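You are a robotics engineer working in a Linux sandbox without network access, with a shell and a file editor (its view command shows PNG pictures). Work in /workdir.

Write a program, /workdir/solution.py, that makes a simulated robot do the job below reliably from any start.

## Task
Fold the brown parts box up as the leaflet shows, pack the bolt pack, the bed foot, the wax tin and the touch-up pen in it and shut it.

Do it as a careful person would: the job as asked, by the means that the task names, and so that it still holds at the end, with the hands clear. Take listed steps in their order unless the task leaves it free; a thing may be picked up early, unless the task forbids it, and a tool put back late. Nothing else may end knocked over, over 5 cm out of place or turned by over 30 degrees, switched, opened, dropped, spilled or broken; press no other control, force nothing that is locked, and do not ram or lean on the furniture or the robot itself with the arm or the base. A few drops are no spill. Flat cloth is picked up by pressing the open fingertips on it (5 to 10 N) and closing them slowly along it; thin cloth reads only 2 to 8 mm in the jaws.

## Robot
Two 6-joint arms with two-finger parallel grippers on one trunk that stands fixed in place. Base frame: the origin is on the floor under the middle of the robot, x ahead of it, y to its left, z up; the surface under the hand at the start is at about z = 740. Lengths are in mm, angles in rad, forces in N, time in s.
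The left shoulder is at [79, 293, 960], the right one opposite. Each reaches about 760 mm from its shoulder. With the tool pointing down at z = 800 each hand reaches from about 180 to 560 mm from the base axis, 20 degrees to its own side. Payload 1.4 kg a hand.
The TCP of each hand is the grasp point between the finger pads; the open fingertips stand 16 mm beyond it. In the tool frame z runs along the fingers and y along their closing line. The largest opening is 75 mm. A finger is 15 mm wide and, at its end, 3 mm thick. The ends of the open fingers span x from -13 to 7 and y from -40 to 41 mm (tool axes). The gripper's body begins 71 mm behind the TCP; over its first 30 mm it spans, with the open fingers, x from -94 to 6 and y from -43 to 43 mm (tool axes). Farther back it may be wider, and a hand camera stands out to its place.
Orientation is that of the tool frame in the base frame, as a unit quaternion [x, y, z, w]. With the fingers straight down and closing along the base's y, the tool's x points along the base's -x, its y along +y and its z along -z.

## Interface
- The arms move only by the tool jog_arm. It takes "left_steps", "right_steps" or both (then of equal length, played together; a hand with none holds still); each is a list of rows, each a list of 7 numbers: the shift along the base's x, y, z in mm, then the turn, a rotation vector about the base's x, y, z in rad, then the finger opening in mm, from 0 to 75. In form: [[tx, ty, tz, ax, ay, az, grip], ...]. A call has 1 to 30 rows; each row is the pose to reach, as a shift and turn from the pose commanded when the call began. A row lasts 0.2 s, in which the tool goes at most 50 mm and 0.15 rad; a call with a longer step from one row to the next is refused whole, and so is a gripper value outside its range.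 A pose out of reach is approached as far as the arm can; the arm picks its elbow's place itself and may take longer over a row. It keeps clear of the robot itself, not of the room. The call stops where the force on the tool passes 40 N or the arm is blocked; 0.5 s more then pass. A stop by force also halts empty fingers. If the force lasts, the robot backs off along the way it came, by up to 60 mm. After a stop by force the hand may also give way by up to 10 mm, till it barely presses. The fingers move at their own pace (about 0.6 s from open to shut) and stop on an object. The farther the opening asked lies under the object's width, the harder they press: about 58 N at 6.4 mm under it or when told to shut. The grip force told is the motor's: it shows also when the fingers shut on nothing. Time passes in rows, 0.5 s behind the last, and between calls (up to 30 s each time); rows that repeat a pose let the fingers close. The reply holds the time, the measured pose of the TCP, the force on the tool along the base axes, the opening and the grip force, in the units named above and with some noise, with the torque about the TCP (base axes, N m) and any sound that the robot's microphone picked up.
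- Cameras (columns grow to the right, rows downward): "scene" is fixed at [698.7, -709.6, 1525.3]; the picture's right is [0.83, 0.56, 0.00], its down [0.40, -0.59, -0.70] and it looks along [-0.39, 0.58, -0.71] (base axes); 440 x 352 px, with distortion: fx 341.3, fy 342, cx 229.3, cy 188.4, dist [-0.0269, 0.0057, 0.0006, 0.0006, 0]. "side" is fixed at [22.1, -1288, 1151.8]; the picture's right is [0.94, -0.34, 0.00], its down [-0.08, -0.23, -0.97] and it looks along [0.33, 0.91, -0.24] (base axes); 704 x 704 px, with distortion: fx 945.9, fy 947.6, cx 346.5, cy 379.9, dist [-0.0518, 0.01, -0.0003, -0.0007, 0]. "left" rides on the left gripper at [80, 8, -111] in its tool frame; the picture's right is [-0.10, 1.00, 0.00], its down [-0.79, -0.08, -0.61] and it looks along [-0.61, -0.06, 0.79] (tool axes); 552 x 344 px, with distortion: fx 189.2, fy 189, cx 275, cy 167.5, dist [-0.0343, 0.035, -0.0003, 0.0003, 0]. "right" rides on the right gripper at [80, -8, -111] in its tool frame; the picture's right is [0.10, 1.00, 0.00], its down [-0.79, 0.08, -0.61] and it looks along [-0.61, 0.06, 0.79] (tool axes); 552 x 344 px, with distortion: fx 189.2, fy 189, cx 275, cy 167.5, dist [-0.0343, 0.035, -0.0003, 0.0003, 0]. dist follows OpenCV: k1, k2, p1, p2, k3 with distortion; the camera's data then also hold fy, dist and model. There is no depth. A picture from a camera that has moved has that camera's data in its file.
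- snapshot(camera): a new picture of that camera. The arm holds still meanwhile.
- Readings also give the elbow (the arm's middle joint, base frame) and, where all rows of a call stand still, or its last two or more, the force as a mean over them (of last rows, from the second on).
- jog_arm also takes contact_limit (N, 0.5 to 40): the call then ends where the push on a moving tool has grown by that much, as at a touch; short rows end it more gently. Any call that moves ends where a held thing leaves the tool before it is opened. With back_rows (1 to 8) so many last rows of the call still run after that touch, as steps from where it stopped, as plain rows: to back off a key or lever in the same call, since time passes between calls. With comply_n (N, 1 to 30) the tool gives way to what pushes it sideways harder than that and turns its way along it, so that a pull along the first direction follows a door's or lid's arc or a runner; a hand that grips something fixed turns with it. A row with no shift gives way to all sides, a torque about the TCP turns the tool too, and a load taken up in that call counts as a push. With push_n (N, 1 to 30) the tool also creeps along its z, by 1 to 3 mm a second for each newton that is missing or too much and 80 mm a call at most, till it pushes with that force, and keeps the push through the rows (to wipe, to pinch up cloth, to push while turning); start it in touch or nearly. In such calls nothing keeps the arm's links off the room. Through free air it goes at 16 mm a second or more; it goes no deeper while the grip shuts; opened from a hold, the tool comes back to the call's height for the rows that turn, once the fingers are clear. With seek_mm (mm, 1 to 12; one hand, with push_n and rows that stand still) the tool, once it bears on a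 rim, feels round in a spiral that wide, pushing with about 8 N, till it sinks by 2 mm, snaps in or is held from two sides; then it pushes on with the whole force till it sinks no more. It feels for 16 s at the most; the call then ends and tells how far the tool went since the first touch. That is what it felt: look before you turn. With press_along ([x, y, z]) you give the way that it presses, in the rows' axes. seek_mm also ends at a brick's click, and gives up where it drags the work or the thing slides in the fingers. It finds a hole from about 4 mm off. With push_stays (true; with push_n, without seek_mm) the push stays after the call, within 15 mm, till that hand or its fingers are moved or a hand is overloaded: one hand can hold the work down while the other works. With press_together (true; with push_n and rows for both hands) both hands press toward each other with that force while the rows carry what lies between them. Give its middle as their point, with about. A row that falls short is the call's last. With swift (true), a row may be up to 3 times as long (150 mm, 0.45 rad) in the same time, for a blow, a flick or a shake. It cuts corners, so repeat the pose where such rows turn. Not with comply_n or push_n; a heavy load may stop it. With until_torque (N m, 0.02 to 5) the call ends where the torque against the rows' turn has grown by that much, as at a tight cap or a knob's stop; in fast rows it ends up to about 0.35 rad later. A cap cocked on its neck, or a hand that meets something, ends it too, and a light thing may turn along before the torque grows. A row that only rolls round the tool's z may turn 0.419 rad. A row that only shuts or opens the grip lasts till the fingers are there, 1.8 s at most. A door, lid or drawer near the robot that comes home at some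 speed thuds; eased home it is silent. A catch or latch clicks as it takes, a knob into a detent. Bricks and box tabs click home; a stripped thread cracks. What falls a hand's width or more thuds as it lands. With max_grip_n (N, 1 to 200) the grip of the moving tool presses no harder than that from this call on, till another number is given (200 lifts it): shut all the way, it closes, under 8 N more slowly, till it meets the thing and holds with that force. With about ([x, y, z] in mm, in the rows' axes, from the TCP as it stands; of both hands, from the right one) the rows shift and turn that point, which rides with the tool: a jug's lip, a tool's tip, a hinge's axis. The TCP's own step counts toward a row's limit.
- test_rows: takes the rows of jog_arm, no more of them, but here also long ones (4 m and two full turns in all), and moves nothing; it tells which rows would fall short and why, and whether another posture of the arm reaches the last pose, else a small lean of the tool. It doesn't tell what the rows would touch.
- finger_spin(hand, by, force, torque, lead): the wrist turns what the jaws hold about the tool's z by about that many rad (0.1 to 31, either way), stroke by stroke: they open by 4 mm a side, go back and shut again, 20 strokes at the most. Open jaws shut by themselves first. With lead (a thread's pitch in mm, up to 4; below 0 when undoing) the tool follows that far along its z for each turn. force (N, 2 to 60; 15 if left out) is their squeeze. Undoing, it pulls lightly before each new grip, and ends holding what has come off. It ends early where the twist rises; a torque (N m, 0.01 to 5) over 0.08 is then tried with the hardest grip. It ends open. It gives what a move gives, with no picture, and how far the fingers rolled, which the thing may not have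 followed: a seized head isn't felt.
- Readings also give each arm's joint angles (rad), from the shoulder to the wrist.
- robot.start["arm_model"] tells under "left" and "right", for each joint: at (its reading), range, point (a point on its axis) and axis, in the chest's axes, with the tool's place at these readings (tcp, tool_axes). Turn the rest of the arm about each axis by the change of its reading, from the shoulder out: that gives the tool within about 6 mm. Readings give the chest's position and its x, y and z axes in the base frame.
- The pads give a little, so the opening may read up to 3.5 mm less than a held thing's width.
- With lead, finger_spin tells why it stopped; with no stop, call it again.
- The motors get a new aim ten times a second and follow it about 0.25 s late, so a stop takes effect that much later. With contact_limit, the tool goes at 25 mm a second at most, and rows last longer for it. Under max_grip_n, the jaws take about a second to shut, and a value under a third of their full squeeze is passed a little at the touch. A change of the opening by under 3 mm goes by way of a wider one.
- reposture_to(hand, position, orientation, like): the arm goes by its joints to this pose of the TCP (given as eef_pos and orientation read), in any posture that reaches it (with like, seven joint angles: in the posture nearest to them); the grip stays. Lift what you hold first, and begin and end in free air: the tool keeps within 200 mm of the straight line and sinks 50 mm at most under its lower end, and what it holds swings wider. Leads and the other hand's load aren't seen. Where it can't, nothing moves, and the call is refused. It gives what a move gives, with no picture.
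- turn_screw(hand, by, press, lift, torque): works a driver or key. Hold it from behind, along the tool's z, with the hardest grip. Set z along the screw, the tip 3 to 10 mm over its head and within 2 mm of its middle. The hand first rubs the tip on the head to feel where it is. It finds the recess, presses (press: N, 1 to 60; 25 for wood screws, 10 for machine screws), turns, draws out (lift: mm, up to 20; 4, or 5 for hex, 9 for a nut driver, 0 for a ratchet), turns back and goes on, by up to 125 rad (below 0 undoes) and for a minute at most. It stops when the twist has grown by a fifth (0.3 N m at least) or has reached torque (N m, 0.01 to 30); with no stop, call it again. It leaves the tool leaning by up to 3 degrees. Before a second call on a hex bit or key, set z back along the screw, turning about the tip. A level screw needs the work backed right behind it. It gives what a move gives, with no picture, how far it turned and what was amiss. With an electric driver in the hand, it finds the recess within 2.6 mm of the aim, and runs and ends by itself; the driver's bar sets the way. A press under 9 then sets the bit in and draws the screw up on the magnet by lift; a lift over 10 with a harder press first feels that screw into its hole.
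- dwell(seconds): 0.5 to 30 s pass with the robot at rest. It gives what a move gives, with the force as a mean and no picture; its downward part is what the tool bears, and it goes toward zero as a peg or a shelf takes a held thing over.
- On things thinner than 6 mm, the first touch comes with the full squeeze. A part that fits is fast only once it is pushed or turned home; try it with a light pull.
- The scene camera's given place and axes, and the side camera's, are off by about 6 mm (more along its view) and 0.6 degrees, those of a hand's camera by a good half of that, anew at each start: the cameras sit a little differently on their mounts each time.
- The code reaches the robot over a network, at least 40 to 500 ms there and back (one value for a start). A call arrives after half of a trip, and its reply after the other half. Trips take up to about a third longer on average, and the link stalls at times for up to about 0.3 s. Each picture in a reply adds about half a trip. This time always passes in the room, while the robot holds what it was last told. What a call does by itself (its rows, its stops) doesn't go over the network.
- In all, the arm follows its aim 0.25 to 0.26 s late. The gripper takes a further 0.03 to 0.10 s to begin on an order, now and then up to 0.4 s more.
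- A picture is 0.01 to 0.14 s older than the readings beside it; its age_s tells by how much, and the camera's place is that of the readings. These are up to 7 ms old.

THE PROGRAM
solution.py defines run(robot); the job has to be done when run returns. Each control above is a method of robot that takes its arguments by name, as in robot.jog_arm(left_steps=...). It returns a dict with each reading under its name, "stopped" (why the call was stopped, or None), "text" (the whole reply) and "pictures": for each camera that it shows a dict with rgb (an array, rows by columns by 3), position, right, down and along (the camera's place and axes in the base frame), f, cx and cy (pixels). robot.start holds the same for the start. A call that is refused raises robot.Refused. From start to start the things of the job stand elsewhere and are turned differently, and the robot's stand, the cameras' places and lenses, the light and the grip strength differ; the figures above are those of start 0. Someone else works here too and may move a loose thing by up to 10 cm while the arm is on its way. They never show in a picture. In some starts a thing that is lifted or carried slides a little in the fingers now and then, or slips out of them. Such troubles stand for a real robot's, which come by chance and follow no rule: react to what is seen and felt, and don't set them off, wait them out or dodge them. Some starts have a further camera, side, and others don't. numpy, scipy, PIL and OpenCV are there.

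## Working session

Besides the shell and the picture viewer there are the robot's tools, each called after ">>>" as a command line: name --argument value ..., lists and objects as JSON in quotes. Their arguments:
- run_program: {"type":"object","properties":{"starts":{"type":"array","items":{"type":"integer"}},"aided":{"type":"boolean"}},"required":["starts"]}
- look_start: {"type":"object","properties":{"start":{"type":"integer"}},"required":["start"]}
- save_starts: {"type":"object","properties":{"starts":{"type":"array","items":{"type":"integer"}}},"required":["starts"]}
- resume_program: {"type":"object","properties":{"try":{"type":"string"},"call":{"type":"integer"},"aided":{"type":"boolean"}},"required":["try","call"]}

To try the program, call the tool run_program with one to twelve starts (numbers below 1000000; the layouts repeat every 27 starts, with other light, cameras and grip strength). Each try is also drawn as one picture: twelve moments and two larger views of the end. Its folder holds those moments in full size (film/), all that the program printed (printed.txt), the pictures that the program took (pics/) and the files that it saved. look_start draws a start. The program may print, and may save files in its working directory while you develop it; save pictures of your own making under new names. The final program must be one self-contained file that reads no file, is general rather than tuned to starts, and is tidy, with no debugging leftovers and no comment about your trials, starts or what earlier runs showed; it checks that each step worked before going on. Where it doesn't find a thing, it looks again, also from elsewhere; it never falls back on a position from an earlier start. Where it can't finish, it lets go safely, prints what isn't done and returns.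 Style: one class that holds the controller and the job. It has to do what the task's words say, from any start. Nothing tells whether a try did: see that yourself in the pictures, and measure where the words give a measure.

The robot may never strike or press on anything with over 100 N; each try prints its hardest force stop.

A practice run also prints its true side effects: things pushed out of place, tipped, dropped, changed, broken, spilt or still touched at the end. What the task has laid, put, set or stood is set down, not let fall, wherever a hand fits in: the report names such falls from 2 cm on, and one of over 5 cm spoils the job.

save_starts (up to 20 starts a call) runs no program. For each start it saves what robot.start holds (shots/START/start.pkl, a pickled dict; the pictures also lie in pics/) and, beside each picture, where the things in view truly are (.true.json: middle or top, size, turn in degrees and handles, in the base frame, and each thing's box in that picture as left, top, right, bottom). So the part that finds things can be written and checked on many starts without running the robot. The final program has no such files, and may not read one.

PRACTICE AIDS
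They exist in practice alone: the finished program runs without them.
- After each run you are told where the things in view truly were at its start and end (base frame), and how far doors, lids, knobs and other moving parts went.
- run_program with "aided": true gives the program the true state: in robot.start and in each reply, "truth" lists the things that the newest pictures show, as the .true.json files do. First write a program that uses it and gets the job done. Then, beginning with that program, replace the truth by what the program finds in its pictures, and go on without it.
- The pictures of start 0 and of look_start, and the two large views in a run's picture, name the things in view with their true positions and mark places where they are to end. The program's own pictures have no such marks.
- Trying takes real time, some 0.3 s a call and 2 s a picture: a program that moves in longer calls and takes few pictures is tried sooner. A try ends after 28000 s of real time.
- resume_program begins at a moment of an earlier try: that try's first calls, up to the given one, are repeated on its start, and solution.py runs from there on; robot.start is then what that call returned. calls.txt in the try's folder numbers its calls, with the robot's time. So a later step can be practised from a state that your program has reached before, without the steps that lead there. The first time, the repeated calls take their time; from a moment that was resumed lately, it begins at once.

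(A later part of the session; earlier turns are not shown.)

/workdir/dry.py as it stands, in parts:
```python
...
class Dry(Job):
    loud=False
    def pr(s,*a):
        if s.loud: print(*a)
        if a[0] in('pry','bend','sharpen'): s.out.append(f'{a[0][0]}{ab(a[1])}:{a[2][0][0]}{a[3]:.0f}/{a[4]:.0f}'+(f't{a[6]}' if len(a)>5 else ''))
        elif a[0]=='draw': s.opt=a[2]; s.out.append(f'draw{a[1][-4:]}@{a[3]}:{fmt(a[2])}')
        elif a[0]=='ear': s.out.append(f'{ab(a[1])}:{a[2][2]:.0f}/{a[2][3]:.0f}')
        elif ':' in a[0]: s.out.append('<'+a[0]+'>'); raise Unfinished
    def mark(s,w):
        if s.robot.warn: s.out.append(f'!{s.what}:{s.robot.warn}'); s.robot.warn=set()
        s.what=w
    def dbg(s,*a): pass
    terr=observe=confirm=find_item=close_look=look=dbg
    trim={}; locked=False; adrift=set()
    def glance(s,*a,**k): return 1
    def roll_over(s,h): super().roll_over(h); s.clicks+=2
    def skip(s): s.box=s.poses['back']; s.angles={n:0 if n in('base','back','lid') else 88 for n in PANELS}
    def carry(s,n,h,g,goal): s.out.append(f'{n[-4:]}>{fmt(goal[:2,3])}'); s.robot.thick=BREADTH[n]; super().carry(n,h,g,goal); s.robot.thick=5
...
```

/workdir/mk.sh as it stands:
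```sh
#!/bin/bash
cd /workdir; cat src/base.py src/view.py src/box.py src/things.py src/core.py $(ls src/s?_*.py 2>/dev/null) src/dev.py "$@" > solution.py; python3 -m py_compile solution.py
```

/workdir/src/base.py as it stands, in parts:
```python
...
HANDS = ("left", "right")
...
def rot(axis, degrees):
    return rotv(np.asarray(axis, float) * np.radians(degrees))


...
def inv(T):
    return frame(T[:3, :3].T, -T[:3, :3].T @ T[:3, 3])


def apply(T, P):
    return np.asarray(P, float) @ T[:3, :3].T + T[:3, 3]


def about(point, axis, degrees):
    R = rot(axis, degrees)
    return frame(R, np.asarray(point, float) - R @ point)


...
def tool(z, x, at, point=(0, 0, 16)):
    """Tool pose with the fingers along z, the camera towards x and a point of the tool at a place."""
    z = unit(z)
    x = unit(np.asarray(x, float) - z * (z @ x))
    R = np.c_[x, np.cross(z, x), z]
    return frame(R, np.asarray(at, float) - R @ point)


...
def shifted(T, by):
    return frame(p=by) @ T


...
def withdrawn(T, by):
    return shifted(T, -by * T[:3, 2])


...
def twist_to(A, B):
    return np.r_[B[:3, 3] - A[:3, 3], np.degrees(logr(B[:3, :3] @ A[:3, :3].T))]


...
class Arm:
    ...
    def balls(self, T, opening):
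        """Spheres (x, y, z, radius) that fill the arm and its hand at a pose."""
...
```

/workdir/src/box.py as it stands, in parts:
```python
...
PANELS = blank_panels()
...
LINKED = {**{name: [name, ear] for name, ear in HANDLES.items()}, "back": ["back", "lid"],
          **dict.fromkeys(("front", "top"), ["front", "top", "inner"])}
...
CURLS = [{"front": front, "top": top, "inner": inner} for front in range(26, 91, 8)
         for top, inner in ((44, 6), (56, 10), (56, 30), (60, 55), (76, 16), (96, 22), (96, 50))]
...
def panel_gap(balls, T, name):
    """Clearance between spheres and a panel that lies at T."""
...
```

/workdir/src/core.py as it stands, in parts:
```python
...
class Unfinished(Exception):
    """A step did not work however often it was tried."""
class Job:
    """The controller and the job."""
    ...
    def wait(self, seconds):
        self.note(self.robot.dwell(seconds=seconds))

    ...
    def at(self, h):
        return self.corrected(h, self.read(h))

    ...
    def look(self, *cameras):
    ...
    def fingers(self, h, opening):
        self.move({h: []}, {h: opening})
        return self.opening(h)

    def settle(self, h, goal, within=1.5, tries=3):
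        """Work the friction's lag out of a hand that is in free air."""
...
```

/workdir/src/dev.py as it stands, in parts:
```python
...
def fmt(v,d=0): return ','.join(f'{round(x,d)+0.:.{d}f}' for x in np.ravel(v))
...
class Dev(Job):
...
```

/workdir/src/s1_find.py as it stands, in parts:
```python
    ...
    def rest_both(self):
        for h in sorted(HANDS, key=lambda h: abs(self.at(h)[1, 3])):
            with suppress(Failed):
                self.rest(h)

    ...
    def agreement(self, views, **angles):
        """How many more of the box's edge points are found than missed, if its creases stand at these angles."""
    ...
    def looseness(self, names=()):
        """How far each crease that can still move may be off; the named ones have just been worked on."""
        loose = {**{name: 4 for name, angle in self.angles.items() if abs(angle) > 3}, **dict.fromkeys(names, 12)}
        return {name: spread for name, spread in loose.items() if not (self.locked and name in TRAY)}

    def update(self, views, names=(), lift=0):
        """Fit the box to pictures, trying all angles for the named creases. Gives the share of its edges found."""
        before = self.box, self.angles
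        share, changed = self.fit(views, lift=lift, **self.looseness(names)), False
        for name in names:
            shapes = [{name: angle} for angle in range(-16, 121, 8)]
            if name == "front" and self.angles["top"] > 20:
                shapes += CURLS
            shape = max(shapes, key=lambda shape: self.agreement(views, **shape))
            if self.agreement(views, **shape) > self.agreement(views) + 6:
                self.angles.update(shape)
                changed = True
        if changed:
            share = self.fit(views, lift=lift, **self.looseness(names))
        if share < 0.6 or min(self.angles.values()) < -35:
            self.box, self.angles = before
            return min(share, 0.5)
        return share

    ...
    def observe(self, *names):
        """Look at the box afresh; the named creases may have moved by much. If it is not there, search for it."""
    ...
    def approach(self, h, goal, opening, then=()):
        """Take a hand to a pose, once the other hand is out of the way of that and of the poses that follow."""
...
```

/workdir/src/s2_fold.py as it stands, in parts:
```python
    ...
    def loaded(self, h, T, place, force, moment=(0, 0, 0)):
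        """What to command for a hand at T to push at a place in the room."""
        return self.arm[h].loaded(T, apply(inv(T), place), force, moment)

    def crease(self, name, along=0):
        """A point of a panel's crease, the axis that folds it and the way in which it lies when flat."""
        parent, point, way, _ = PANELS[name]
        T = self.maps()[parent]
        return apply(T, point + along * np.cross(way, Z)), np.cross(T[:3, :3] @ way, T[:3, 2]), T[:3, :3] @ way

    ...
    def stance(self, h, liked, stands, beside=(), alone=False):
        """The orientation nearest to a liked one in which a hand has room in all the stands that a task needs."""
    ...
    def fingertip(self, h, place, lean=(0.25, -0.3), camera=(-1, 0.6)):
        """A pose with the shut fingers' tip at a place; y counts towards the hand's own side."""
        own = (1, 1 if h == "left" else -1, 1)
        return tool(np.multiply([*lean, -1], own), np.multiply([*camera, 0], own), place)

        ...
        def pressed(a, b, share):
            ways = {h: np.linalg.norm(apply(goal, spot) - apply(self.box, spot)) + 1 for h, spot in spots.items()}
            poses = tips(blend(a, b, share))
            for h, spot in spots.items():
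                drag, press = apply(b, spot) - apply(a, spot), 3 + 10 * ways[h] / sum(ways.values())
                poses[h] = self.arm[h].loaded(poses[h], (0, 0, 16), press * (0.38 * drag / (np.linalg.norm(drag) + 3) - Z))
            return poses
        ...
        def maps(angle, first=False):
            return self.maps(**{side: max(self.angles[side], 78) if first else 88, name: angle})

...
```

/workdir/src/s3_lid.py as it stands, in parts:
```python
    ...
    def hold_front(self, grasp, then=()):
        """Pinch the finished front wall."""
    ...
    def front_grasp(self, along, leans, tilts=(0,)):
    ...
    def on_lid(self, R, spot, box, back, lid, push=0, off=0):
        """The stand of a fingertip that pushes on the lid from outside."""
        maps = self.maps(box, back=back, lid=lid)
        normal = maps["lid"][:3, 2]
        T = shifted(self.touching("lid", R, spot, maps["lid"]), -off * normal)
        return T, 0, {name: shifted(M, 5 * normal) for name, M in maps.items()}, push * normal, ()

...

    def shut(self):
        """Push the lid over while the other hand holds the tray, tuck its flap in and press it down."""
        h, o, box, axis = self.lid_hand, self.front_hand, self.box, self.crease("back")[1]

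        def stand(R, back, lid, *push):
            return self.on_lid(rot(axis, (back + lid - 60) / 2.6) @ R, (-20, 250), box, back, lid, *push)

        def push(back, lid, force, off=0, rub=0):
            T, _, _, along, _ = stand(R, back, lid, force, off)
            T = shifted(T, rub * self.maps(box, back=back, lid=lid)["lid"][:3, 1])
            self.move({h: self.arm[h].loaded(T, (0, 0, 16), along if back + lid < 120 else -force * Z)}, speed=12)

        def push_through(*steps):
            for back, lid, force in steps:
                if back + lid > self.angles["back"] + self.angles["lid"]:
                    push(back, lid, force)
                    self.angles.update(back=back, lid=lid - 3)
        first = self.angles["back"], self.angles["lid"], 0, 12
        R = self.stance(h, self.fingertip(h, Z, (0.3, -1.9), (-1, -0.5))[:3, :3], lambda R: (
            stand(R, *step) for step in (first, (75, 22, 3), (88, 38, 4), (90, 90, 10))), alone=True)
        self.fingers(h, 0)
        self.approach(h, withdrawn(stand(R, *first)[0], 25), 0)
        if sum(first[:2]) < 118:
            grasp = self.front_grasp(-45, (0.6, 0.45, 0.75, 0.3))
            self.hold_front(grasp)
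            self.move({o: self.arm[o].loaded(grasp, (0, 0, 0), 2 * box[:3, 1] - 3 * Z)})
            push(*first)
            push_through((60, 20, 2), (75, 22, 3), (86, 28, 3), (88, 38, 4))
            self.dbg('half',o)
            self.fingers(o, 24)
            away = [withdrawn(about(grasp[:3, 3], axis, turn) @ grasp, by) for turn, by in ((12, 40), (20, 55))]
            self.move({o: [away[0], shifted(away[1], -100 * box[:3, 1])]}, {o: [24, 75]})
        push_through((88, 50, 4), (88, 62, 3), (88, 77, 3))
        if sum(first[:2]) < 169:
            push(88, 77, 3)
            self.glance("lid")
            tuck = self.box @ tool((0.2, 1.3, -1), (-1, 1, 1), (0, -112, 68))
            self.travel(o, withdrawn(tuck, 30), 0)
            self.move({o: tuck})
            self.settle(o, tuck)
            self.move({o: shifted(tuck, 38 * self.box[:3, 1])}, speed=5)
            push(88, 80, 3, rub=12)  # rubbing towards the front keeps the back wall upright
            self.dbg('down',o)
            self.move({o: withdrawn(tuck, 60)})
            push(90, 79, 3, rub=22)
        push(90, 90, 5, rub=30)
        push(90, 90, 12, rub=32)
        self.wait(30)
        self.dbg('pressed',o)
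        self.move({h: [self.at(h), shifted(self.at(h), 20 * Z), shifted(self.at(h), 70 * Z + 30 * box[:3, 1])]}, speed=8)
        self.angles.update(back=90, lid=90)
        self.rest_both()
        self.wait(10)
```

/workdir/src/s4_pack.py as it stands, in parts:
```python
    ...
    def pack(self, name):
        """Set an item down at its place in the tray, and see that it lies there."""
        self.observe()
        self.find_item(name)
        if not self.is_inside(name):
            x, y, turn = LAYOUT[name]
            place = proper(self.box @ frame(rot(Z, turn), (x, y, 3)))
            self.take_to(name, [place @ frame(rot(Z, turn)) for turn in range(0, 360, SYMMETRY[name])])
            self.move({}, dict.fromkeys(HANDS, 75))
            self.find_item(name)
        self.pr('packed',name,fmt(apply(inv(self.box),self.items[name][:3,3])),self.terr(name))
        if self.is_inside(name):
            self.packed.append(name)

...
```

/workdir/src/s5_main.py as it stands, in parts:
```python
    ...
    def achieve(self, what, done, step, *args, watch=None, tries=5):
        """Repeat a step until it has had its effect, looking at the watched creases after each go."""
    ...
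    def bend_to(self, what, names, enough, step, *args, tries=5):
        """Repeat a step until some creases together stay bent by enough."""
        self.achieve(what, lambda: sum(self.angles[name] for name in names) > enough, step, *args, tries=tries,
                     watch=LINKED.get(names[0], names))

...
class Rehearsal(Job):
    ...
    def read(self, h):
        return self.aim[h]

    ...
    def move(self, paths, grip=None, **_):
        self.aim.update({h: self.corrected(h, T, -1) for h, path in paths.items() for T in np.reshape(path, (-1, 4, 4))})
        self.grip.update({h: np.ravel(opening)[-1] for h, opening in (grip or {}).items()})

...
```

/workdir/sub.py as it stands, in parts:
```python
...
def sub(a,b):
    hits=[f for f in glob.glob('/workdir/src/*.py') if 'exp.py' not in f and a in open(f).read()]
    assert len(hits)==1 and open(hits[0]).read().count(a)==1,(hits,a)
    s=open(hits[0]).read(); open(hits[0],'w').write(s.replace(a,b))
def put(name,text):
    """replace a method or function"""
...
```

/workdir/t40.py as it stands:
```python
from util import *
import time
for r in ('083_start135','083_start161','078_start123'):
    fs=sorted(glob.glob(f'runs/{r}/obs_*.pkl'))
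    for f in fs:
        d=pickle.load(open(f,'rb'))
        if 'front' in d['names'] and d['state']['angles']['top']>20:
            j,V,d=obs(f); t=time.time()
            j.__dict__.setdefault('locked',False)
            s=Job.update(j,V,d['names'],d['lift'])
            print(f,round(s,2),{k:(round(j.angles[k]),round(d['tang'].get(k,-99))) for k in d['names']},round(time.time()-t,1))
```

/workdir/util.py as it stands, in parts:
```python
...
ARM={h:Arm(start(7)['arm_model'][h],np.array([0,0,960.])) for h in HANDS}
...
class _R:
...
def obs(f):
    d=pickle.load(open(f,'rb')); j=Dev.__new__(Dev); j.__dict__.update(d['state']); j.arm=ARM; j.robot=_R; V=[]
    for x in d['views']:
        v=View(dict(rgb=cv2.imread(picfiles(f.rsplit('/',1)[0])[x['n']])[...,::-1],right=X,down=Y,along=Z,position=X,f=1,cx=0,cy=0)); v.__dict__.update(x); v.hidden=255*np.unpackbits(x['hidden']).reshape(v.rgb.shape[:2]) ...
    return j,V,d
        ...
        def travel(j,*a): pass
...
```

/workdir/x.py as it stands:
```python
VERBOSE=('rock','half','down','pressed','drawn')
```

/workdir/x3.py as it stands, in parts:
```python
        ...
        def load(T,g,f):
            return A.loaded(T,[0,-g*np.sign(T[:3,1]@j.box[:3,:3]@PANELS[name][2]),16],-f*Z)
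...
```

View /workdir/v/a.png

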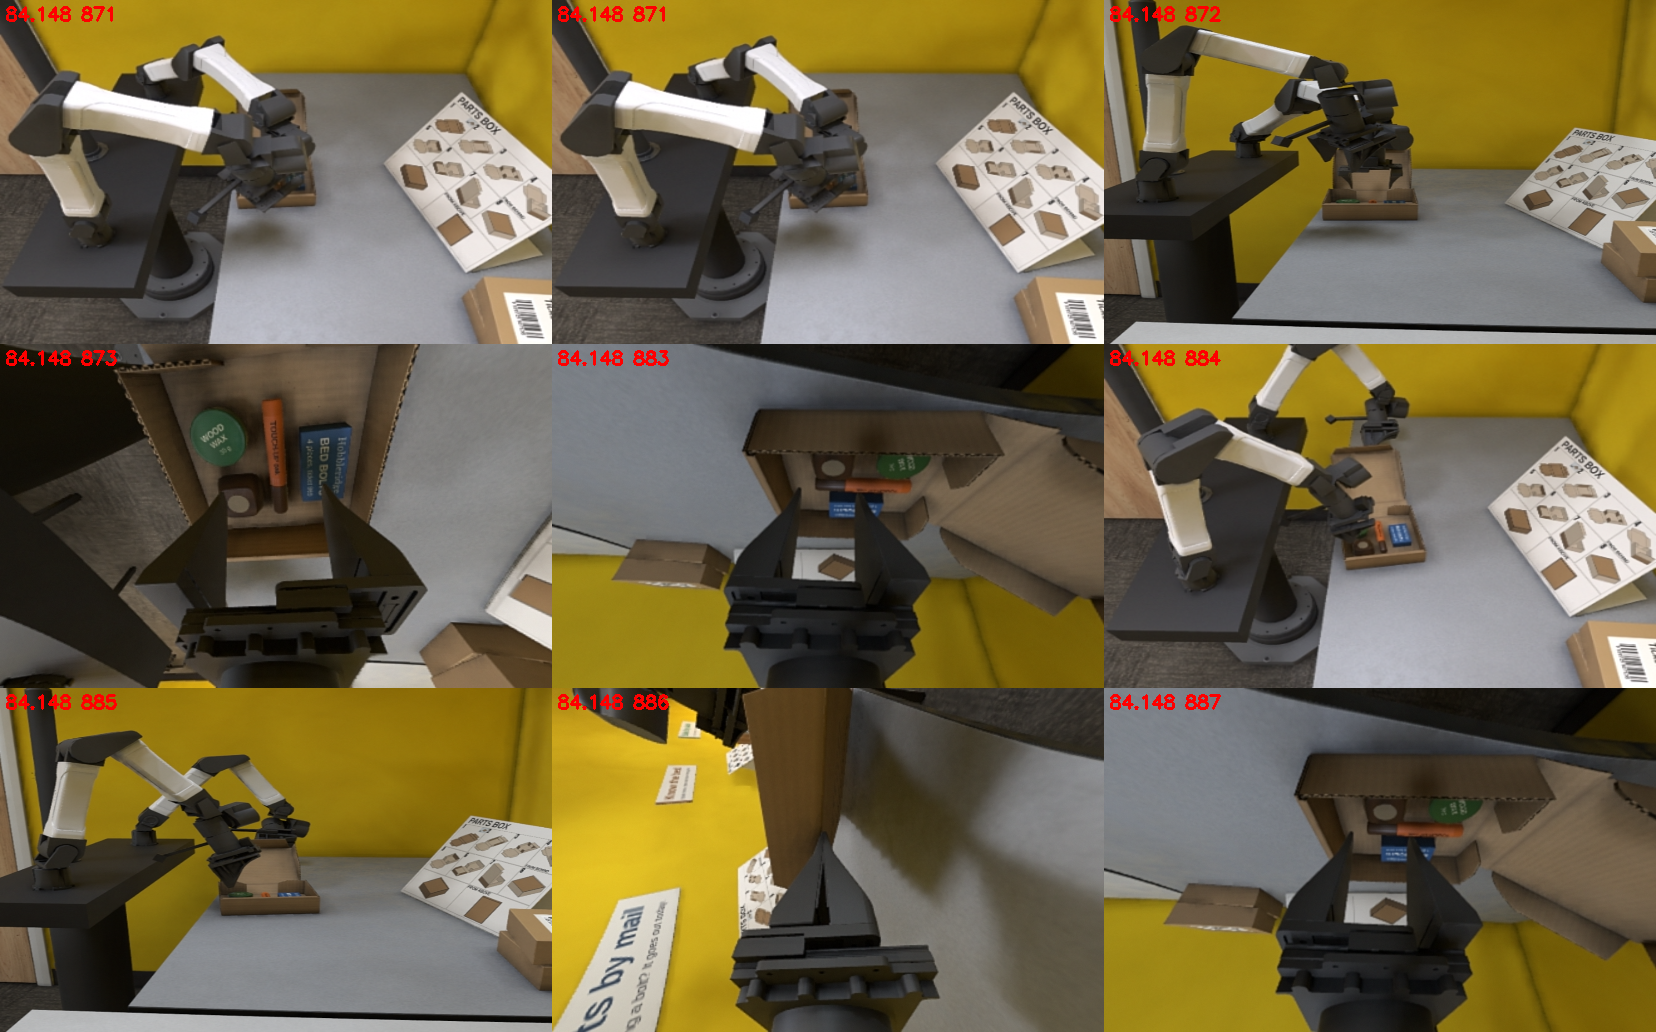

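```bash
cd /workdir && sed -n '/def touching/,/^$/p;/def fingertip/,/^$/p;/def stance/,/^$/p;/def margin/,/^$/p;/def workable/,/^$/p;/    def crease(/,/^$/p' src/s2_fold.py; sed -n '/def loaded/,/^$/p' src/base.py; cat > t46.py <<'E'
from util import *
import re
for d in sorted(sum([glob.glob(f'runs/{int(a):03d}_*') for a in sys.argv[1:]],[])):
    run=f'{int(d[5:8])}.{d.split("start")[1]}'; L=open(d+'/log.txt').read()
    m=re.search(r"\d+ half.*\n(\d+) obs",L)
    if not m: continue
    dd=pickle.load(open(f'{d}/obs_{int(m[1]):04d}.pkl','rb')); j=Dev.__new__(Dev); j.__dict__.update(dd['state']); j.arm=ARM; h=j.lid_hand; T=dd['tang']
    b=ARM[h].balls(j.at(h),0)
    A=np.arange(60,90,.25); g=[(apply(inv(j.maps(back=90,lid=a)['lid']),b[:,:3])[:,2]+b[:,3])[b[:,3]<=5].max() for a in A]
    print(run,'felt',round(np.interp(0,-np.array(g),A),1),'true',T.get('back'),T.get('lid'),T.get('flap'),'tip',fmt(apply(inv(j.box)@j.at(h),(0,0,16))),'lag',fmt(twist_to(j.read(h),j.aim[h])),'boxerr',fmt(twist_to(j.box,dd['tbox'])[:3]))
E
python3 t46.py 78 84
```

```text
    def crease(self, name, along=0):
        """A point of a panel's crease, the axis that folds it and the way in which it lies when flat."""
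        parent, point, way, _ = PANELS[name]
        T = self.maps()[parent]
        return apply(T, point + along * np.cross(way, Z)), np.cross(T[:3, :3] @ way, T[:3, 2]), T[:3, :3] @ way

    def margin(self, h, T, opening, maps, force, touched=(), other=None):
        """The least margin of an arm that stands at a pose and pushes with a force, only its fingers near the card."""
        arm = self.arm[h]
        reach = 200 * (arm.solve(T)[1] - 0.07)
        if reach < 0:
            return reach - 100
        balls, pressed = arm.balls(T, opening), arm.loaded(T, (0, 0, 16), force)
        bulk, aimed = balls[balls[:, 3] > 5], arm.balls(pressed, opening)
        margins = [reach, 200 * (arm.solve(pressed)[1] - 0.06), lowest(bulk) - 5,
                   self.clearance(bulk), stand_gap(aimed) - 4]
        if other is not None:
            margins += [gap(balls, other[0]) - 20, gap(aimed, other[1]) - 30]
        if min(margins) >= 0:
            touched = WALL if "front" in touched else touched
            margins += [panel_gap(bulk, maps[name], name).min() - 7 for name in PANELS if name not in touched]
        return min(margins)

    def workable(self, *stand):
        return self.margin(*stand) >= 0

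    def stance(self, h, liked, stands, beside=(), alone=False):
        """The orientation nearest to a liked one in which a hand has room in all the stands that a task needs."""
        o = other_hand(h)
        poses = [[*beside] + [now] * (not alone) for now in (self.at(o), self.aim[o])]
        other = [np.vstack([self.arm[o].balls(T, self.opening(o)) for T in some]) for some in poses if some] or None
        best = (-np.inf, None)
        for turn in TURNS:
            R, cost, least = rot(X, turn[0]) @ rot(Y, turn[1]) @ liked @ rot(Z, turn[2]), turn[3] / 6, 15
            if least - cost < best[0]:
                break
            for stand in stands(R):
                least = min(least, self.margin(h, *stand, other))
                if least < 0 or least - cost < best[0]:
                    break
            else:
                best = least - cost, R
        if best[1] is None:
            raise Cramped(f"the {h} hand has no room")
        self.pr('stance',h,f'{best[0]:.0f}','z',fmt(best[1][:,2],1),'cam',fmt(best[1][:,0],1))
        return best[1]

    def touching(self, name, R, spot, panel):
        """The pose, turned as R, in which the fingers touch a panel from outside with their tip over a spot of it."""
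        balls = hand_balls(0)
        T = tip_at(R, apply(panel, (*spot, -50)))
        for _ in range(6):
            T = shifted(T, panel[:3, 2] * panel_gap(np.c_[apply(T, balls[:, :3]), balls[:, 3]], panel, name).min())
        return T

    def fingertip(self, h, place, lean=(0.25, -0.3), camera=(-1, 0.6)):
        """A pose with the shut fingers' tip at a place; y counts towards the hand's own side."""
        own = (1, 1 if h == "left" else -1, 1)
        return tool(np.multiply([*lean, -1], own), np.multiply([*camera, 0], own), place)

    def loaded(self, T, point, force, moment=(0, 0, 0)):
        """The pose to command so that the tool rests at T while a point of it pushes (N) and twists (N mm)."""
        q = self.solve(T)[0]
        J = self.jacobian(q, apply(T, point))
        return self.chain(q + J.T @ np.r_[force, moment] / self.STIFF)[2] @ inv(self.chain(q)[2]) @ T

78.109 felt 75.1 true 90.5 75.6 87.7 tip -23,10,77 lag -2,-1,-9,1,0,0 boxerr 2,-3,0
78.120 felt 75.3 true 90.5 75.7 88.1 tip -24,10,77 lag -3,0,-10,1,1,0 boxerr 4,-1,0
78.123 felt 78.1 true 90.5 75.4 89.7 tip -18,1,75 lag -10,8,-8,2,1,0 boxerr -3,-12,0
78.127 felt 75.5 true 90.5 75.9 84.5 tip -24,10,77 lag -1,-2,-8,1,0,0 boxerr 3,-1,0
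84.135 felt 75.1 true 90.5 75.8 85.7 tip -24,12,77 lag -3,-2,-9,1,1,0 boxerr 2,1,0
84.137 felt 75.9 true 90.5 75.6 87.5 tip -23,11,76 lag -3,-1,-9,1,1,0 boxerr 6,-4,-1
84.139 felt 76.5 true 90.5 76.9 79.6 tip -22,11,76 lag -2,-2,-7,1,0,0 boxerr -3,0,0
84.140 felt 76.4 true 90.5 75.6 87.7 tip -24,10,75 lag -2,0,-9,1,1,0 boxerr 9,-5,0
84.142 felt 77.5 true 90.5 75.9 84.7 tip -24,11,73 lag -2,-2,-7,1,0,0 boxerr 1,1,-1
84.146 felt 78.1 true 90.5 80.1 71.7 tip -24,11,73 lag -3,-1,-5,1,1,0 boxerr -4,-2,0
84.148 felt 75.0 true 90.5 75.9 85.0 tip -20,13,77 lag 0,-5,-10,1,0,0 boxerr 11,-1,-1
84.158 felt 76.1 true 90.5 77.0 79.0 tip -23,10,76 lag -3,0,-8,1,1,0 boxerr 2,0,0
```

```bash
cd /workdir && cat sub.py && python3 - <<'E'
from sub import *
put('shut','''    def shut(self):
        """Push the lid over while the other hand holds the tray, tuck its flap in and press it down."""
        h, o, box, axis = self.lid_hand, self.front_hand, self.box, self.crease("back")[1]

        def stand(R, back, lid, *push):
            return self.on_lid(rot(axis, (back + lid - 60) / 2.6) @ R, (-20, 250), box, back, lid, *push)

        def pushing(back, lid, force, off=0):
            T, _, _, along, _ = stand(R, back, lid, force, off)
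            return self.arm[h].loaded(T, (0, 0, 16), along if back + lid < 120 else -force * Z)

        def push_through(*steps):
            for back, lid, force in steps:
                if back + lid > self.angles["back"] + self.angles["lid"]:
                    self.move({h: pushing(back, lid, force)}, speed=12)
                    self.angles.update(back=back, lid=lid - 3)
        first = self.angles["back"], self.angles["lid"], 0, 12
        R = self.stance(h, self.fingertip(h, Z, (0.3, -1.9), (-1, -0.5))[:3, :3], lambda R: (
            stand(R, *step) for step in (first, (75, 22, 3), (88, 38, 4), (90, 90, 10))), alone=True)
        self.fingers(h, 0)
        self.approach(h, withdrawn(stand(R, *first)[0], 25), 0)
        if sum(first[:2]) < 118:
            grasp = self.front_grasp(-45, (0.6, 0.45, 0.75, 0.3))
            self.hold_front(grasp)
            self.move({o: self.arm[o].loaded(grasp, (0, 0, 0), 2 * box[:3, 1] - 3 * Z)})
            self.move({h: pushing(*first)}, speed=12)
            push_through((60, 20, 2), (75, 22, 3), (86, 28, 3), (88, 38, 4))
            self.dbg('half',o)
            self.fingers(o, 24)
            away = [withdrawn(about(grasp[:3, 3], axis, turn) @ grasp, by) for turn, by in ((12, 40), (20, 55))]
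            self.move({o: [away[0], shifted(away[1], -100 * box[:3, 1])]}, {o: [24, 75]})
        push_through((88, 50, 4))
        for push in (2.5, 3.5, 4.5):
            if sum(first[:2]) > 169 or self.tuck(lambda lid: pushing(90, lid, 3), push):
                break
        self.move({h: [shifted(pushing(90, 90, force), -8 * box[:3, 1]) for force in (5, 12)]}, speed=8)
        self.wait(30)
        self.dbg('pressed',o)
        self.move({h: [shifted(self.at(h), by) for by in (0 * Z, 20 * Z, 70 * Z + 30 * box[:3, 1])]}, speed=8)
        self.angles.update(back=89, lid=90, flap=89)
        self.rest_both()
        self.wait(10)

    def feel_lid(self):
        """Tell the angle of the half-shut lid by the fingertip that holds it down."""
        balls = self.arm[self.lid_hand].balls(self.at(self.lid_hand), 0)
        touched = [lid for lid in np.arange(50, 92, 0.5)
                   if panel_gap(balls, self.maps(back=90, lid=lid)["lid"], "lid").min() < 0]
        self.angles.update(back=90, lid=max(touched, default=50))
        return self.angles["lid"]

    def tuck(self, pushing, push):
        """Stop the lid just short of the front wall, push its flap in and lead it down. Tells whether it went in."""
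        h, o, inward = self.lid_hand, self.front_hand, self.box[:3, 1]

        def finger(y, z, force=0):
            T = self.box @ tool((0.2, 1.3, -1), (-1, 1, 1), (0, y, z))
            return self.arm[o].loaded(T, (0, 0, 16), force * inward)
        lag = 0
        for lid in (60, 66, 70, 72):
            aim = lid + lag
            self.move({h: pushing(aim)}, speed=8)
            lag = np.clip(aim - self.feel_lid(), -4, 6)
        self.glance()
        height = apply(inv(self.box) @ self.maps(lid=self.feel_lid())["lid"], PANELS["flap"][1])[2] - 26
        self.travel(o, withdrawn(finger(-112, height), 30), 0)
        self.move({o: finger(-112, height)})
        self.settle(o, finger(-112, height))
        self.dbg(f'tuck ready {self.feel_lid()} lag {lag}',o)
        self.move({o: finger(-81, height, push), h: shifted(pushing(aim), -7 * inward)}, speed=5)
        self.dbg(f'tuck pushed {self.feel_lid()}',o)
        self.move({o: finger(-81, 61, push), h: [shifted(pushing(lid + lag), -8 * inward) for lid in (79, 83)]}, speed=3)
        self.feel_lid()
        self.glance()
        inside = apply(inv(self.box) @ self.at(o), (0, 0, 16))[1] > -88.5 and self.feel_lid() > 77
        self.dbg(f'tuck down {self.feel_lid()} {inside}',o)
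        self.move({o: withdrawn(finger(-112, 68), 60)}, speed=12)
        return inside
''')
sub('''        self.observe()
        self.bend_to("shutting the lid", ["back", "lid"], 174, Job.shut)
''','''        def is_shut():
            return self.angles["back"] + self.angles["lid"] > 174 and self.angles["flap"] > 62
        self.rest_both()
        self.observe("back", "lid")
        self.achieve("shutting the lid", is_shut, Job.shut, watch=("back", "lid", "flap"), tries=3)
''')
sub('''        loose = {**{name: 4 for name, angle in self.angles.items() if abs(angle) > 3}, **dict.fromkeys(names, 12)}
''','''        loose = {name: 1 if name in LINKED["back"] else 4 for name, angle in self.angles.items() if abs(angle) > 3}
        loose.update(dict.fromkeys(names, 12))
''')
E
cat > t47.py <<'E'
from util import *
import re
for d in sorted(sum([glob.glob(f'runs/{int(a):03d}_*') for a in sys.argv[1:]],[])):
    L=open(d+'/log.txt').read()
    for m in re.finditer(r"\d+ pressed.*\n(\d+) obs",L):
        j,V,dd=obs(f'{d}/obs_{int(m[1]):04d}.pkl'); j.__dict__.setdefault('locked',True); j.angles.update(back=89,lid=90,flap=89); N=('back','lid','flap')
        s=Job.update(j,V,N); print(d[5:],len(V),round(s,2),*[f"{k}={j.angles[k]:.0f}({dd['tang'].get(k,0):.0f})" for k in N])
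E
python3 t47.py 78 84; sed -n 60,80p dry.py
```

```text
import glob
def sub(a,b):
    hits=[f for f in glob.glob('/workdir/src/*.py') if 'exp.py' not in f and a in open(f).read()]
    assert len(hits)==1 and open(hits[0]).read().count(a)==1,(hits,a)
    s=open(hits[0]).read(); open(hits[0],'w').write(s.replace(a,b))
def put(name,text):
    """replace a method or function"""
    import re
    pad='    ' if text.startswith('    ') or not text else ''
    hits=[f for f in glob.glob('/workdir/src/*.py') if not f.endswith(('exp.py','dev.py')) and f'\n{pad}def {name}(' in open(f).read()]
    assert len(hits)==1,(hits,name)
    s=open(hits[0]).read(); a=s.index(f'\n{pad}def {name}(')+1
    m=re.search(r'\n\n+(?=%s)'%(r'    [^ \n]|[^ \n]' if pad else r'[^ \n]'),s[a:]); b=a+m.start()+1 if m else len(s)
    open(hits[0],'w').write(s[:a]+text+s[b:] if text else s[:a-1]+s[b:])
078_start109 4 0.88 back=91(90) lid=88(92) flap=92(89)
078_start120 4 0.92 back=89(87) lid=89(90) flap=89(89)
078_start123 4 0.92 back=89(87) lid=88(90) flap=33(89)
078_start127 4 0.85 back=90(87) lid=86(91) flap=89(88)
084_start135 4 0.91 back=90(87) lid=88(91) flap=74(88)
084_start137 4 0.88 back=91(87) lid=87(90) flap=47(89)
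084_start139 4 0.92 back=54(53) lid=54(56) flap=-0(34)
084_start139 4 0.32 back=89(54) lid=90(56) flap=89(34)
084_start140 4 0.83 back=90(87) lid=87(91) flap=37(89)
084_start142 4 0.85 back=90(90) lid=88(92) flap=88(89)
084_start146 4 0.92 back=53(54) lid=57(56) flap=30(34)
084_start146 4 0.4 back=89(52) lid=90(56) flap=89(34)
084_start148 4 0.87 back=90(87) lid=89(91) flap=63(88)
084_start158 4 0.5 back=89(86) lid=90(81) flap=89(33)
084_start158 4 0.91 back=89(90) lid=85(86) flap=29(31)
    except (Failed,Unfinished) as e: j.out.append(f'GAVE UP {e}')
    j.mark(''); return ' '.join(j.out)
if __name__=='__main__':
    for i in map(int,sys.argv[1:]):
        j=layout(i); t=time.time(); S=list(j.stages().values())[1:int(os.environ.get('STOP',99))]
        if os.environ.get('LATE'): S[1:5]=[j.skip]
        o=go(j,S); print(i,o,f't={j.robot.t:.0f} n={j.robot.n} cpu={time.time()-t:.0f}',flush=True)
```

```bash
cd /workdir && sed -i "s/N=('back','lid','flap')/N=('back','lid')/; s/for k in N\])/for k in N],[round(j.agreement(V,flap=a)-j.agreement(V)) for a in (14,22,30,38,46,54,62,70)])/" t47.py && python3 t47.py 78 84
```

```text
078_start109 4 0.88 back=91(90) lid=88(92) [-60, -36, -29, -2, 4, 0, 3, 6]
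078_start120 4 0.92 back=89(87) lid=89(90) [-15, -16, -20, -7, 2, -5, 1, 3]
078_start123 4 0.94 back=88(87) lid=89(90) [-42, -18, -16, -6, -11, -3, 5, 8]
078_start127 4 0.84 back=90(87) lid=86(91) [-12, -8, -18, -9, -5, -4, -1, -1]
084_start135 4 0.91 back=90(87) lid=88(91) [-19, -16, -11, -16, -13, -11, 17, 23]
084_start137 4 0.91 back=90(87) lid=88(90) [-24, -16, -10, -8, -6, 0, 2, 5]
084_start139 4 0.9 back=55(53) lid=53(56) [34, 31, 42, 48, 28, 26, 24, 5]
084_start139 4 0.4 back=89(54) lid=90(56) [-17, -5, -5, -6, -3, -3, -6, -7]
084_start140 4 0.86 back=89(87) lid=88(91) [-27, -13, -10, -13, -9, -2, 5, 7]
084_start142 4 0.86 back=90(90) lid=88(92) [-12, 2, -7, -9, -4, -2, 0, 7]
084_start146 4 0.82 back=20(54) lid=93(56) [14, -5, 10, -7, -11, -4, -2, -2]
084_start146 4 0.4 back=89(52) lid=90(56) [-13, -6, -5, -8, -8, -10, -9, -10]
084_start148 4 0.88 back=89(87) lid=90(91) [-29, -25, -26, -29, -7, 13, 16, 19]
084_start158 4 0.5 back=89(86) lid=90(81) [8, 3, 0, 5, 1, 0, -6, -12]
084_start158 4 0.76 back=90(90) lid=87(86) [16, 55, 53, 46, 41, 26, 5, 9]
```

```bash
cd /workdir && python3 - <<'E'
from sub import *
sub('''        def is_shut():
            return self.angles["back"] + self.angles["lid"] > 174 and self.angles["flap"] > 62
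        self.rest_both()
        self.observe("back", "lid")
        self.achieve("shutting the lid", is_shut, Job.shut, watch=("back", "lid", "flap"), tries=3)
''','''        self.rest_both()
        self.observe("back", "lid")
        self.bend_to("shutting the lid", ["back", "lid"], 173, Job.shut, tries=3)
        views = self.look(*self.fixed, *HANDS)
        if self.agreement(views, flap=28) > self.agreement(views) + 20:
            raise Unfinished("the lid's flap sticks out")
''')
sub('''                shapes += CURLS
''','''                shapes += CURLS
            if name == "back":
                shapes += [{"back": back, "lid": lid} for back, lid in product(range(34, 91, 10), range(6, 90, 10))]
''')
E
./mk.sh x.py; LATE=1 python3 dry.py 0 26 | tail -3; for s in 135 137 139 140 142 143 144 145 146 148 158 161; do echo "## $s"; awk '/== shutting/{exit} 1' runs/084_start$s/log.txt | grep "#[1-9]\|: \|!!" | grep -v "lifting the front ear. #1\|left the tool\|packing the b.*\(#\|reach\|longer\)\|back ears in\|locking" | cut -c1-130; done
```

```text
## 135
== lifting the front ear+ #2 M103 t=155 real=196 cpu=19
  !! 470 ['heard: click, click']
packing the bed foot: an item slipped from the fingers
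## 137
== lifting the front ear+ #2 M156 t=225 real=312 cpu=32
  !! 469 ['heard: click, click']
## 139
== lifting the front ear+ #2 M130 t=192 real=271 cpu=27
  !! 458 ['heard: click, click']
== sliding the box #1 M481 t=790 real=1084 cpu=58
## 140
== lifting the front ear- #2 M224 t=339 real=462 cpu=35
  !! 499 ['heard: click, click']
## 142
folding the side+: the left hand cannot reach far enough
== folding the side+ #1 M157 t=238 real=324 cpu=31
  !! 478 ['heard: click, click']
== sharpening the wing- #1 M585 t=1040 real=1321 cpu=68
## 143
== lifting the front ear- #2 M209 t=329 real=434 cpu=32
## 144
  !! 197 ['stopped in row 4 (right hand): the force on the tool passed its limit at 40 N (the readings are from after the stop); t
lifting the front ear-: a hand met something
== lifting the front ear- #2 M199 t=317 real=423 cpu=36
## 145
== lifting the front ear+ #2 M128 t=213 real=268 cpu=23
  !! 450 ['heard: click, click']
## 146
== sliding the box #1 M68 t=132 real=181 cpu=20
  !! 425 ['heard: click, click']
## 148
== sliding the box #1 M128 t=244 real=293 cpu=30
  !! 140 ["left OOR: row 5 (row 5: the arm would meet the robot's body; short by 5.0 mm and 0.0 rad)"]
  !! 141 ["left OOR: row 1 (row 1: the arm would meet the robot's body; short by 4.0 mm and 0.0 rad)"]
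  !! 142 ["left OOR: row 1 (row 1: the arm would meet the robot's body; short by 4.0 mm and 0.0 rad)"]
  !! 143 ["left OOR: row 1 (row 1: the arm would meet the robot's body; short by 4.0 mm and 0.0 rad)"]
  !! 144 ["left OOR: row 1 (row 1: the arm would meet the robot's body; short by 4.0 mm and 0.0 rad)"]
  !! 145 ["left OOR: row 1 (row 1: the arm would meet the robot's body; short by 4.0 mm and 0.0 rad)"]
  !! 146 ["left OOR: row 1 (row 1: the arm would meet the robot's body; short by 4.0 mm and 0.0 rad)"]
== lifting the front ear+ #2 M181 t=334 real=402 cpu=33
  !! 536 ['heard: click, click']
## 158
  !! 502 ['heard: click, click']
## 161
lifting the front ear+: no hand can reach the front ear+
lifting the front ear+: no hand can reach the front ear+
== sliding the box #1 M144 t=204 real=286 cpu=30
== lifting the front ear+ #2 M159 t=219 real=312 cpu=31
== lifting the front ear+ #3 M175 t=240 real=341 cpu=32
== lifting the front ear- #2 M273 t=398 real=557 cpu=41
== creasing the front wall's top #1 M482 t=784 real=1113 cpu=60
  !! 543 ['heard: click, click']Traceback (most recent call last):
  File "/workdir/dry.py", line 66, in <module>
    o=go(j,S); print(i,o,f't={j.robot.t:.0f} n={j.robot.n} cpu={time.time()-t:.0f}',flush=True)
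  File "/workdir/dry.py", line 59, in go
    for st in stages: st()
                      ~~^^
  File "<string>", line 1997, in shut_lid
  File "<string>", line 858, in agreement
TypeError: 'NoneType' object is not iterable
```

```bash
cd /workdir && sed -i 's/=close_look=look=dbg/=close_look=dbg\n    def look(s,*a): return []/' dry.py && echo "VERBOSE=('rock up','half','tuck','pressed','drawn','curled')" > x.py && ./mk.sh x.py; LATE=1 python3 dry.py 0 26 | tail -3; python3 t47.py 84 | tail -5; python3 t40.py | head -2
```

```text
0  pen>360,440 pack>433,-25 foot>339,-58  tin>339,11  pen>388,-25 t=330 n=131 cpu=11
26 foot>480,-430  pen>390,440 pack>630,-220 pack>433,25 foot>339,58  tin>339,-11  pen>388,25 t=366 n=156 cpu=31
084_start146 4 0.91 back=54(54) lid=56(56) [10, 19, 2, 0, -8, -7, -8, -6]
084_start146 4 0.32 back=89(52) lid=90(56) [-17, -4, -9, -9, -10, -9, -12, -11]
084_start148 4 0.88 back=89(87) lid=90(91) [-29, -25, -26, -29, -7, 13, 16, 19]
084_start158 4 0.89 back=89(86) lid=79(81) [-27, 13, 8, 4, 3, 5, 1, 0]
084_start158 4 0.76 back=90(90) lid=87(86) [16, 55, 53, 46, 41, 26, 5, 9]
runs/078_start123/obs_0483.pkl 0.95 {'front': (31, 31), 'top': (46, 43), 'inner': (3, 6)} 3.3
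runs/078_start123/obs_0517.pkl 0.87 {'front': (91, 90), 'top': (93, 96), 'inner': (26, 23)} 3.1
```

>>> run_program --starts '[143,144,145,146,149,151,153,156,158,159,160,161]' --aided true

```text
start 143: the program ran to its end; ended at 1639 s after 958 calls; force stops 0; side effects: none; picture: runs/085_start143/film.png
truly, at the start (base frame, mm): brown parts box middle [503.0, -5.0, 741.0], turned 27.0 degrees; bolt pack middle [776.0, -351.0, 751.0], turned 103.0 degrees; brown parts box inside top [503.0, -4.0, 743.0], turned 27.0 degrees; bed foot middle [409.0, -373.0, 751.0], turned 28.0 degrees; wax tin middle [696.0, 442.0, 750.0], turned -170.0 degrees; touch-up pen middle [588.0, 345.0, 749.0], turned 97.0 degrees; brown parts box lid flap middle [344.0, 308.0, 741.0], turned to 0.0 degrees (shut 90.0, open 0.0); brown parts box left side middle [399.0, -58.0, 741.0], turned to 0.0 degrees (shut 90.0, open 0.0); brown parts box left front ear middle [455.0, -168.0, 741.0], turned to -0.0 degrees (shut 90.0, open 0.0); brown parts box left back ear middle [344.0, 50.0, 741.0], turned to 0.0 degrees (shut 90.0, open 0.0); brown parts box lid middle [395.0, 208.0, 741.0], turned to -0.0 degrees (shut 90.0, open 0.0); brown parts box left lid wing middle [298.0, 163.0, 741.0], turned to 0.0 degrees (shut 90.0, open 0.0); brown parts box right lid wing middle [489.0, 260.0, 741.0], turned to 0.0 degrees (shut 90.0, open 0.0); brown parts box front wall middle [559.0, -114.0, 741.0], turned to -0.0 degrees (shut 90.0, open 0.0); brown parts box wall top middle [572.0, -140.0, 741.0], turned to -0.0 degrees (shut 90.0, open 0.0); brown parts box inner wall middle [585.0, -165.0, 741.0], turned to -0.0 degrees (shut 90.0, open 0.0)
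truly, at the end (base frame, mm): brown parts box wall top middle [427.0, -114.0, 793.0], turned to 78.1 degrees (shut 90.0, open 0.0); brown parts box lid flap middle [427.0, -106.0, 777.0], turned to 88.6 degrees (shut 90.0, open 0.0); brown parts box front wall middle [428.0, -118.0, 767.0], turned to 89.6 degrees (shut 90.0, open 0.0); brown parts box back wall middle [413.0, 76.0, 767.0], turned to 87.4 degrees (shut 90.0, open 0.0); brown parts box left lid wing middle [334.0, -24.0, 775.0], turned to 91.3 degrees (shut 90.0, open 0.0); brown parts box lid middle [420.0, -14.0, 795.0], turned to 90.7 degrees (shut 90.0, open 0.0); brown parts box left side middle [329.0, -28.0, 767.0], turned to 89.5 degrees (shut 90.0, open 0.0); brown parts box right lid wing middle [508.0, -11.0, 775.0], turned to 88.0 degrees (shut 90.0, open 0.0); brown parts box right side middle [512.0, -14.0, 767.0], turned to 89.5 degrees (shut 90.0, open 0.0)
truly, parts that move: brown parts box lid flap turns from 90 (shut) to 0 (open) degrees: 0 at the start, 0 to 145.3 on the way, 88.6 at the end; brown parts box left side turns from 90 (shut) to 0 (open) degrees: 0 at the start, -0.2 to 142.1 on the way, 89.5 at the end; brown parts box left front ear turns from 90 (shut) to 0 (open) degrees: -0 at the start, -16.2 to 137.2 on the way, 89.6 at the end; brown parts box left back ear turns from 90 (shut) to 0 (open) degrees: 0 at the start, -12.8 to 150 on the way, 89.4 at the end; brown parts box lid turns from 90 (shut) to 0 (open) degrees: -0 at the start, -1.5 to 91.6 on the way, 90.7 at the end; brown parts box left lid wing turns from 90 (shut) to 0 (open) degrees: 0 at the start, 0 to 153.7 on the way, 91.3 at the end; brown parts box right lid wing turns from 90 (shut) to 0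 (open) degrees: 0 at the start, 0 to 147.8 on the way, 88 at the end; brown parts box front wall turns from 90 (shut) to 0 (open) degrees: -0 at the start, -3.9 to 90.5 on the way, 89.6 at the end

start 144: the program ran to its end; ended at 1527 s after 900 calls; force stops 1, the hardest at 40 N; side effects: none; picture: runs/085_start144/film.png
truly, at the start (base frame, mm): brown parts box middle [318.0, -40.0, 741.0], turned 11.0 degrees; bolt pack middle [678.0, -277.0, 751.0], turned 43.0 degrees; brown parts box inside top [317.0, -38.0, 743.0], turned 11.0 degrees; bed foot middle [442.0, -299.0, 751.0], turned 116.0 degrees; wax tin middle [502.0, 324.0, 750.0], turned -8.0 degrees; touch-up pen middle [328.0, 436.0, 749.0], turned 68.0 degrees; brown parts box right lid wing middle [378.0, 218.0, 741.0], turned to 0.0 degrees (shut 90.0, open 0.0); brown parts box lid middle [274.0, 195.0, 741.0], turned to 0.0 degrees (shut 90.0, open 0.0); brown parts box right back ear middle [410.0, 101.0, 741.0], turned to 0.0 degrees (shut 90.0, open 0.0); brown parts box back wall middle [295.0, 80.0, 741.0], turned to -0.0 degrees (shut 90.0, open 0.0); brown parts box lid flap middle [253.0, 306.0, 741.0], turned to 0.0 degrees (shut 90.0, open 0.0); brown parts box left lid wing middle [168.0, 179.0, 741.0], turned to 0.0 degrees (shut 90.0, open 0.0); brown parts box left back ear middle [180.0, 58.0, 741.0], turned to 0.0 degrees (shut 90.0, open 0.0); brown parts box right side middle [433.0, -18.0, 741.0], turned to 0.0 degrees (shut 90.0, open 0.0); brown parts box inner wall middle [351.0, -216.0, 741.0], turned to -0.0 degrees (shut 90.0, open 0.0); brown parts box left side middle [202.0, -61.0, 741.0], turned to 0.0 degrees (shut 90.0, open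 0.0)
truly, at the end (base frame, mm): brown parts box inside top [385.0, -17.0, 743.0], turned 3.0 degrees; brown parts box wall top middle [391.0, -112.0, 793.0], turned to 78.8 degrees (shut 90.0, open 0.0); brown parts box front wall middle [391.0, -116.0, 767.0], turned to 89.6 degrees (shut 90.0, open 0.0); brown parts box inner wall middle [391.0, -109.0, 769.0], turned to 100.2 degrees (shut 90.0, open 0.0); brown parts box back wall middle [380.0, 77.0, 767.0], turned to 90.5 degrees (shut 90.0, open 0.0); brown parts box lid middle [385.0, -15.0, 789.0], turned to 91.6 degrees (shut 90.0, open 0.0); brown parts box left lid wing middle [298.0, -22.0, 769.0], turned to 88.0 degrees (shut 90.0, open 0.0); brown parts box left side middle [294.0, -24.0, 767.0], turned to 89.5 degrees (shut 90.0, open 0.0); brown parts box right lid wing middle [473.0, -12.0, 769.0], turned to 88.0 degrees (shut 90.0, open 0.0); brown parts box right side middle [477.0, -14.0, 767.0], turned to 89.5 degrees (shut 90.0, open 0.0); leaflet middle [726.0, 108.0, 873.0], turned -106.0 degrees
truly, parts that move: brown parts box right lid wing turns from 90 (shut) to 0 (open) degrees: 0 at the start, 0 to 146.6 on the way, 88 at the end; brown parts box lid turns from 90 (shut) to 0 (open) degrees: 0 at the start, -5.2 to 91.6 on the way, 91.6 at the end; brown parts box right back ear turns from 90 (shut) to 0 (open) degrees: 0 at the start, -43.5 to 143.7 on the way, 90 at the end; brown parts box back wall turns from 90 (shut) to 0 (open) degrees: -0 at the start, -2.9 to 90.5 on the way, 90.5 at the end; brown parts box lid flap turns from 90 (shut) to 0 (open) degrees: 0 at the start, 0 to 143.2 on the way, 88.8 at the end; brown parts box left lid wing turns from 90 (shut)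 to 0 (open) degrees: 0 at the start, 0 to 142.4 on the way, 88 at the end; brown parts box left back ear turns from 90 (shut) to 0 (open) degrees: 0 at the start, -25.7 to 149.6 on the way, 91.2 at the end; brown parts box right side turns from 90 (shut) to 0 (open) degrees: 0 at the start, -0.1 to 151.7 on the way, 89.5 at the end

start 145: the program ran to its end; ended at 1591 s after 914 calls; force stops 0; side effects: none; picture: runs/085_start145/film.png
truly, at the start (base frame, mm): brown parts box middle [478.0, -180.0, 741.0], turned -8.0 degrees; bolt pack middle [397.0, -425.0, 751.0], turned 130.0 degrees; brown parts box inside top [479.0, -178.0, 743.0], turned -8.0 degrees; bed foot middle [763.0, -470.0, 751.0], turned -43.0 degrees; wax tin middle [545.0, 379.0, 750.0], turned -124.0 degrees; touch-up pen middle [516.0, 283.0, 749.0], turned 73.0 degrees; brown parts box left side middle [362.0, -164.0, 741.0], turned to 0.0 degrees (shut 90.0, open 0.0); brown parts box left lid wing middle [406.0, 75.0, 741.0], turned to 0.0 degrees (shut 90.0, open 0.0); brown parts box left front ear middle [345.0, -285.0, 741.0], turned to -0.0 degrees (shut 90.0, open 0.0); brown parts box left back ear middle [380.0, -43.0, 741.0], turned to 0.0 degrees (shut 90.0, open 0.0); brown parts box front wall middle [461.0, -301.0, 741.0], turned to -0.0 degrees (shut 90.0, open 0.0); brown parts box wall top middle [457.0, -330.0, 741.0], turned to -0.0 degrees (shut 90.0, open 0.0); brown parts box lid middle [512.0, 57.0, 741.0], turned to 0.0 degrees (shut 90.0, open 0.0); brown parts box inner wall middle [453.0, -358.0, 741.0], turned to 0.0 degrees (shut 90.0, open 0.0); brown parts box back wall middle [496.0, -59.0, 741.0], turned to -0.0 degrees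 (shut 90.0, open 0.0); brown parts box lid flap middle [528.0, 168.0, 741.0], turned to 0.0 degrees (shut 90.0, open 0.0)
truly, at the end (base frame, mm): brown parts box middle [413.0, -19.0, 741.0], turned 3.0 degrees; brown parts box wall top middle [419.0, -112.0, 793.0], turned to 80.4 degrees (shut 90.0, open 0.0); brown parts box lid flap middle [418.0, -104.0, 779.0], turned to 88.9 degrees (shut 90.0, open 0.0); brown parts box front wall middle [419.0, -115.0, 767.0], turned to 89.5 degrees (shut 90.0, open 0.0); brown parts box back wall middle [408.0, 79.0, 767.0], turned to 87.4 degrees (shut 90.0, open 0.0); brown parts box lid middle [413.0, -11.0, 796.0], turned to 90.4 degrees (shut 90.0, open 0.0); brown parts box left lid wing middle [327.0, -20.0, 776.0], turned to 90.7 degrees (shut 90.0, open 0.0); brown parts box left side middle [322.0, -24.0, 767.0], turned to 89.5 degrees (shut 90.0, open 0.0)
truly, parts that move: brown parts box left side turns from 90 (shut) to 0 (open) degrees: 0 at the start, -0.2 to 142.9 on the way, 89.5 at the end; brown parts box left lid wing turns from 90 (shut) to 0 (open) degrees: 0 at the start, 0 to 151.9 on the way, 90.7 at the end; brown parts box left front ear turns from 90 (shut) to 0 (open) degrees: -0 at the start, -18.6 to 137.6 on the way, 89.6 at the end; brown parts box left back ear turns from 90 (shut) to 0 (open) degrees: 0 at the start, -14.6 to 150.3 on the way, 89.4 at the end; brown parts box front wall turns from 90 (shut) to 0 (open) degrees: -0 at the start, -4 to 90.5 on the way, 89.5 at the end; brown parts box wall top turns from 90 (shut) to 0 (open) degrees: -0 at the start, -0 to 97.6 on the way, 80.4 at the end; brown parts box lid turns from 90 (shut) to 0 (open) degrees: 0 at the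 start, -1.5 to 91.6 on the way, 90.4 at the end; brown parts box inner wall turns from 90 (shut) to 0 (open) degrees: 0 at the start, 0 to 103.7 on the way, 98.7 at the end

start 146: the program ran to its end; ended at 1575 s after 873 calls; force stops 0; side effects: none; picture: runs/085_start146/film.png
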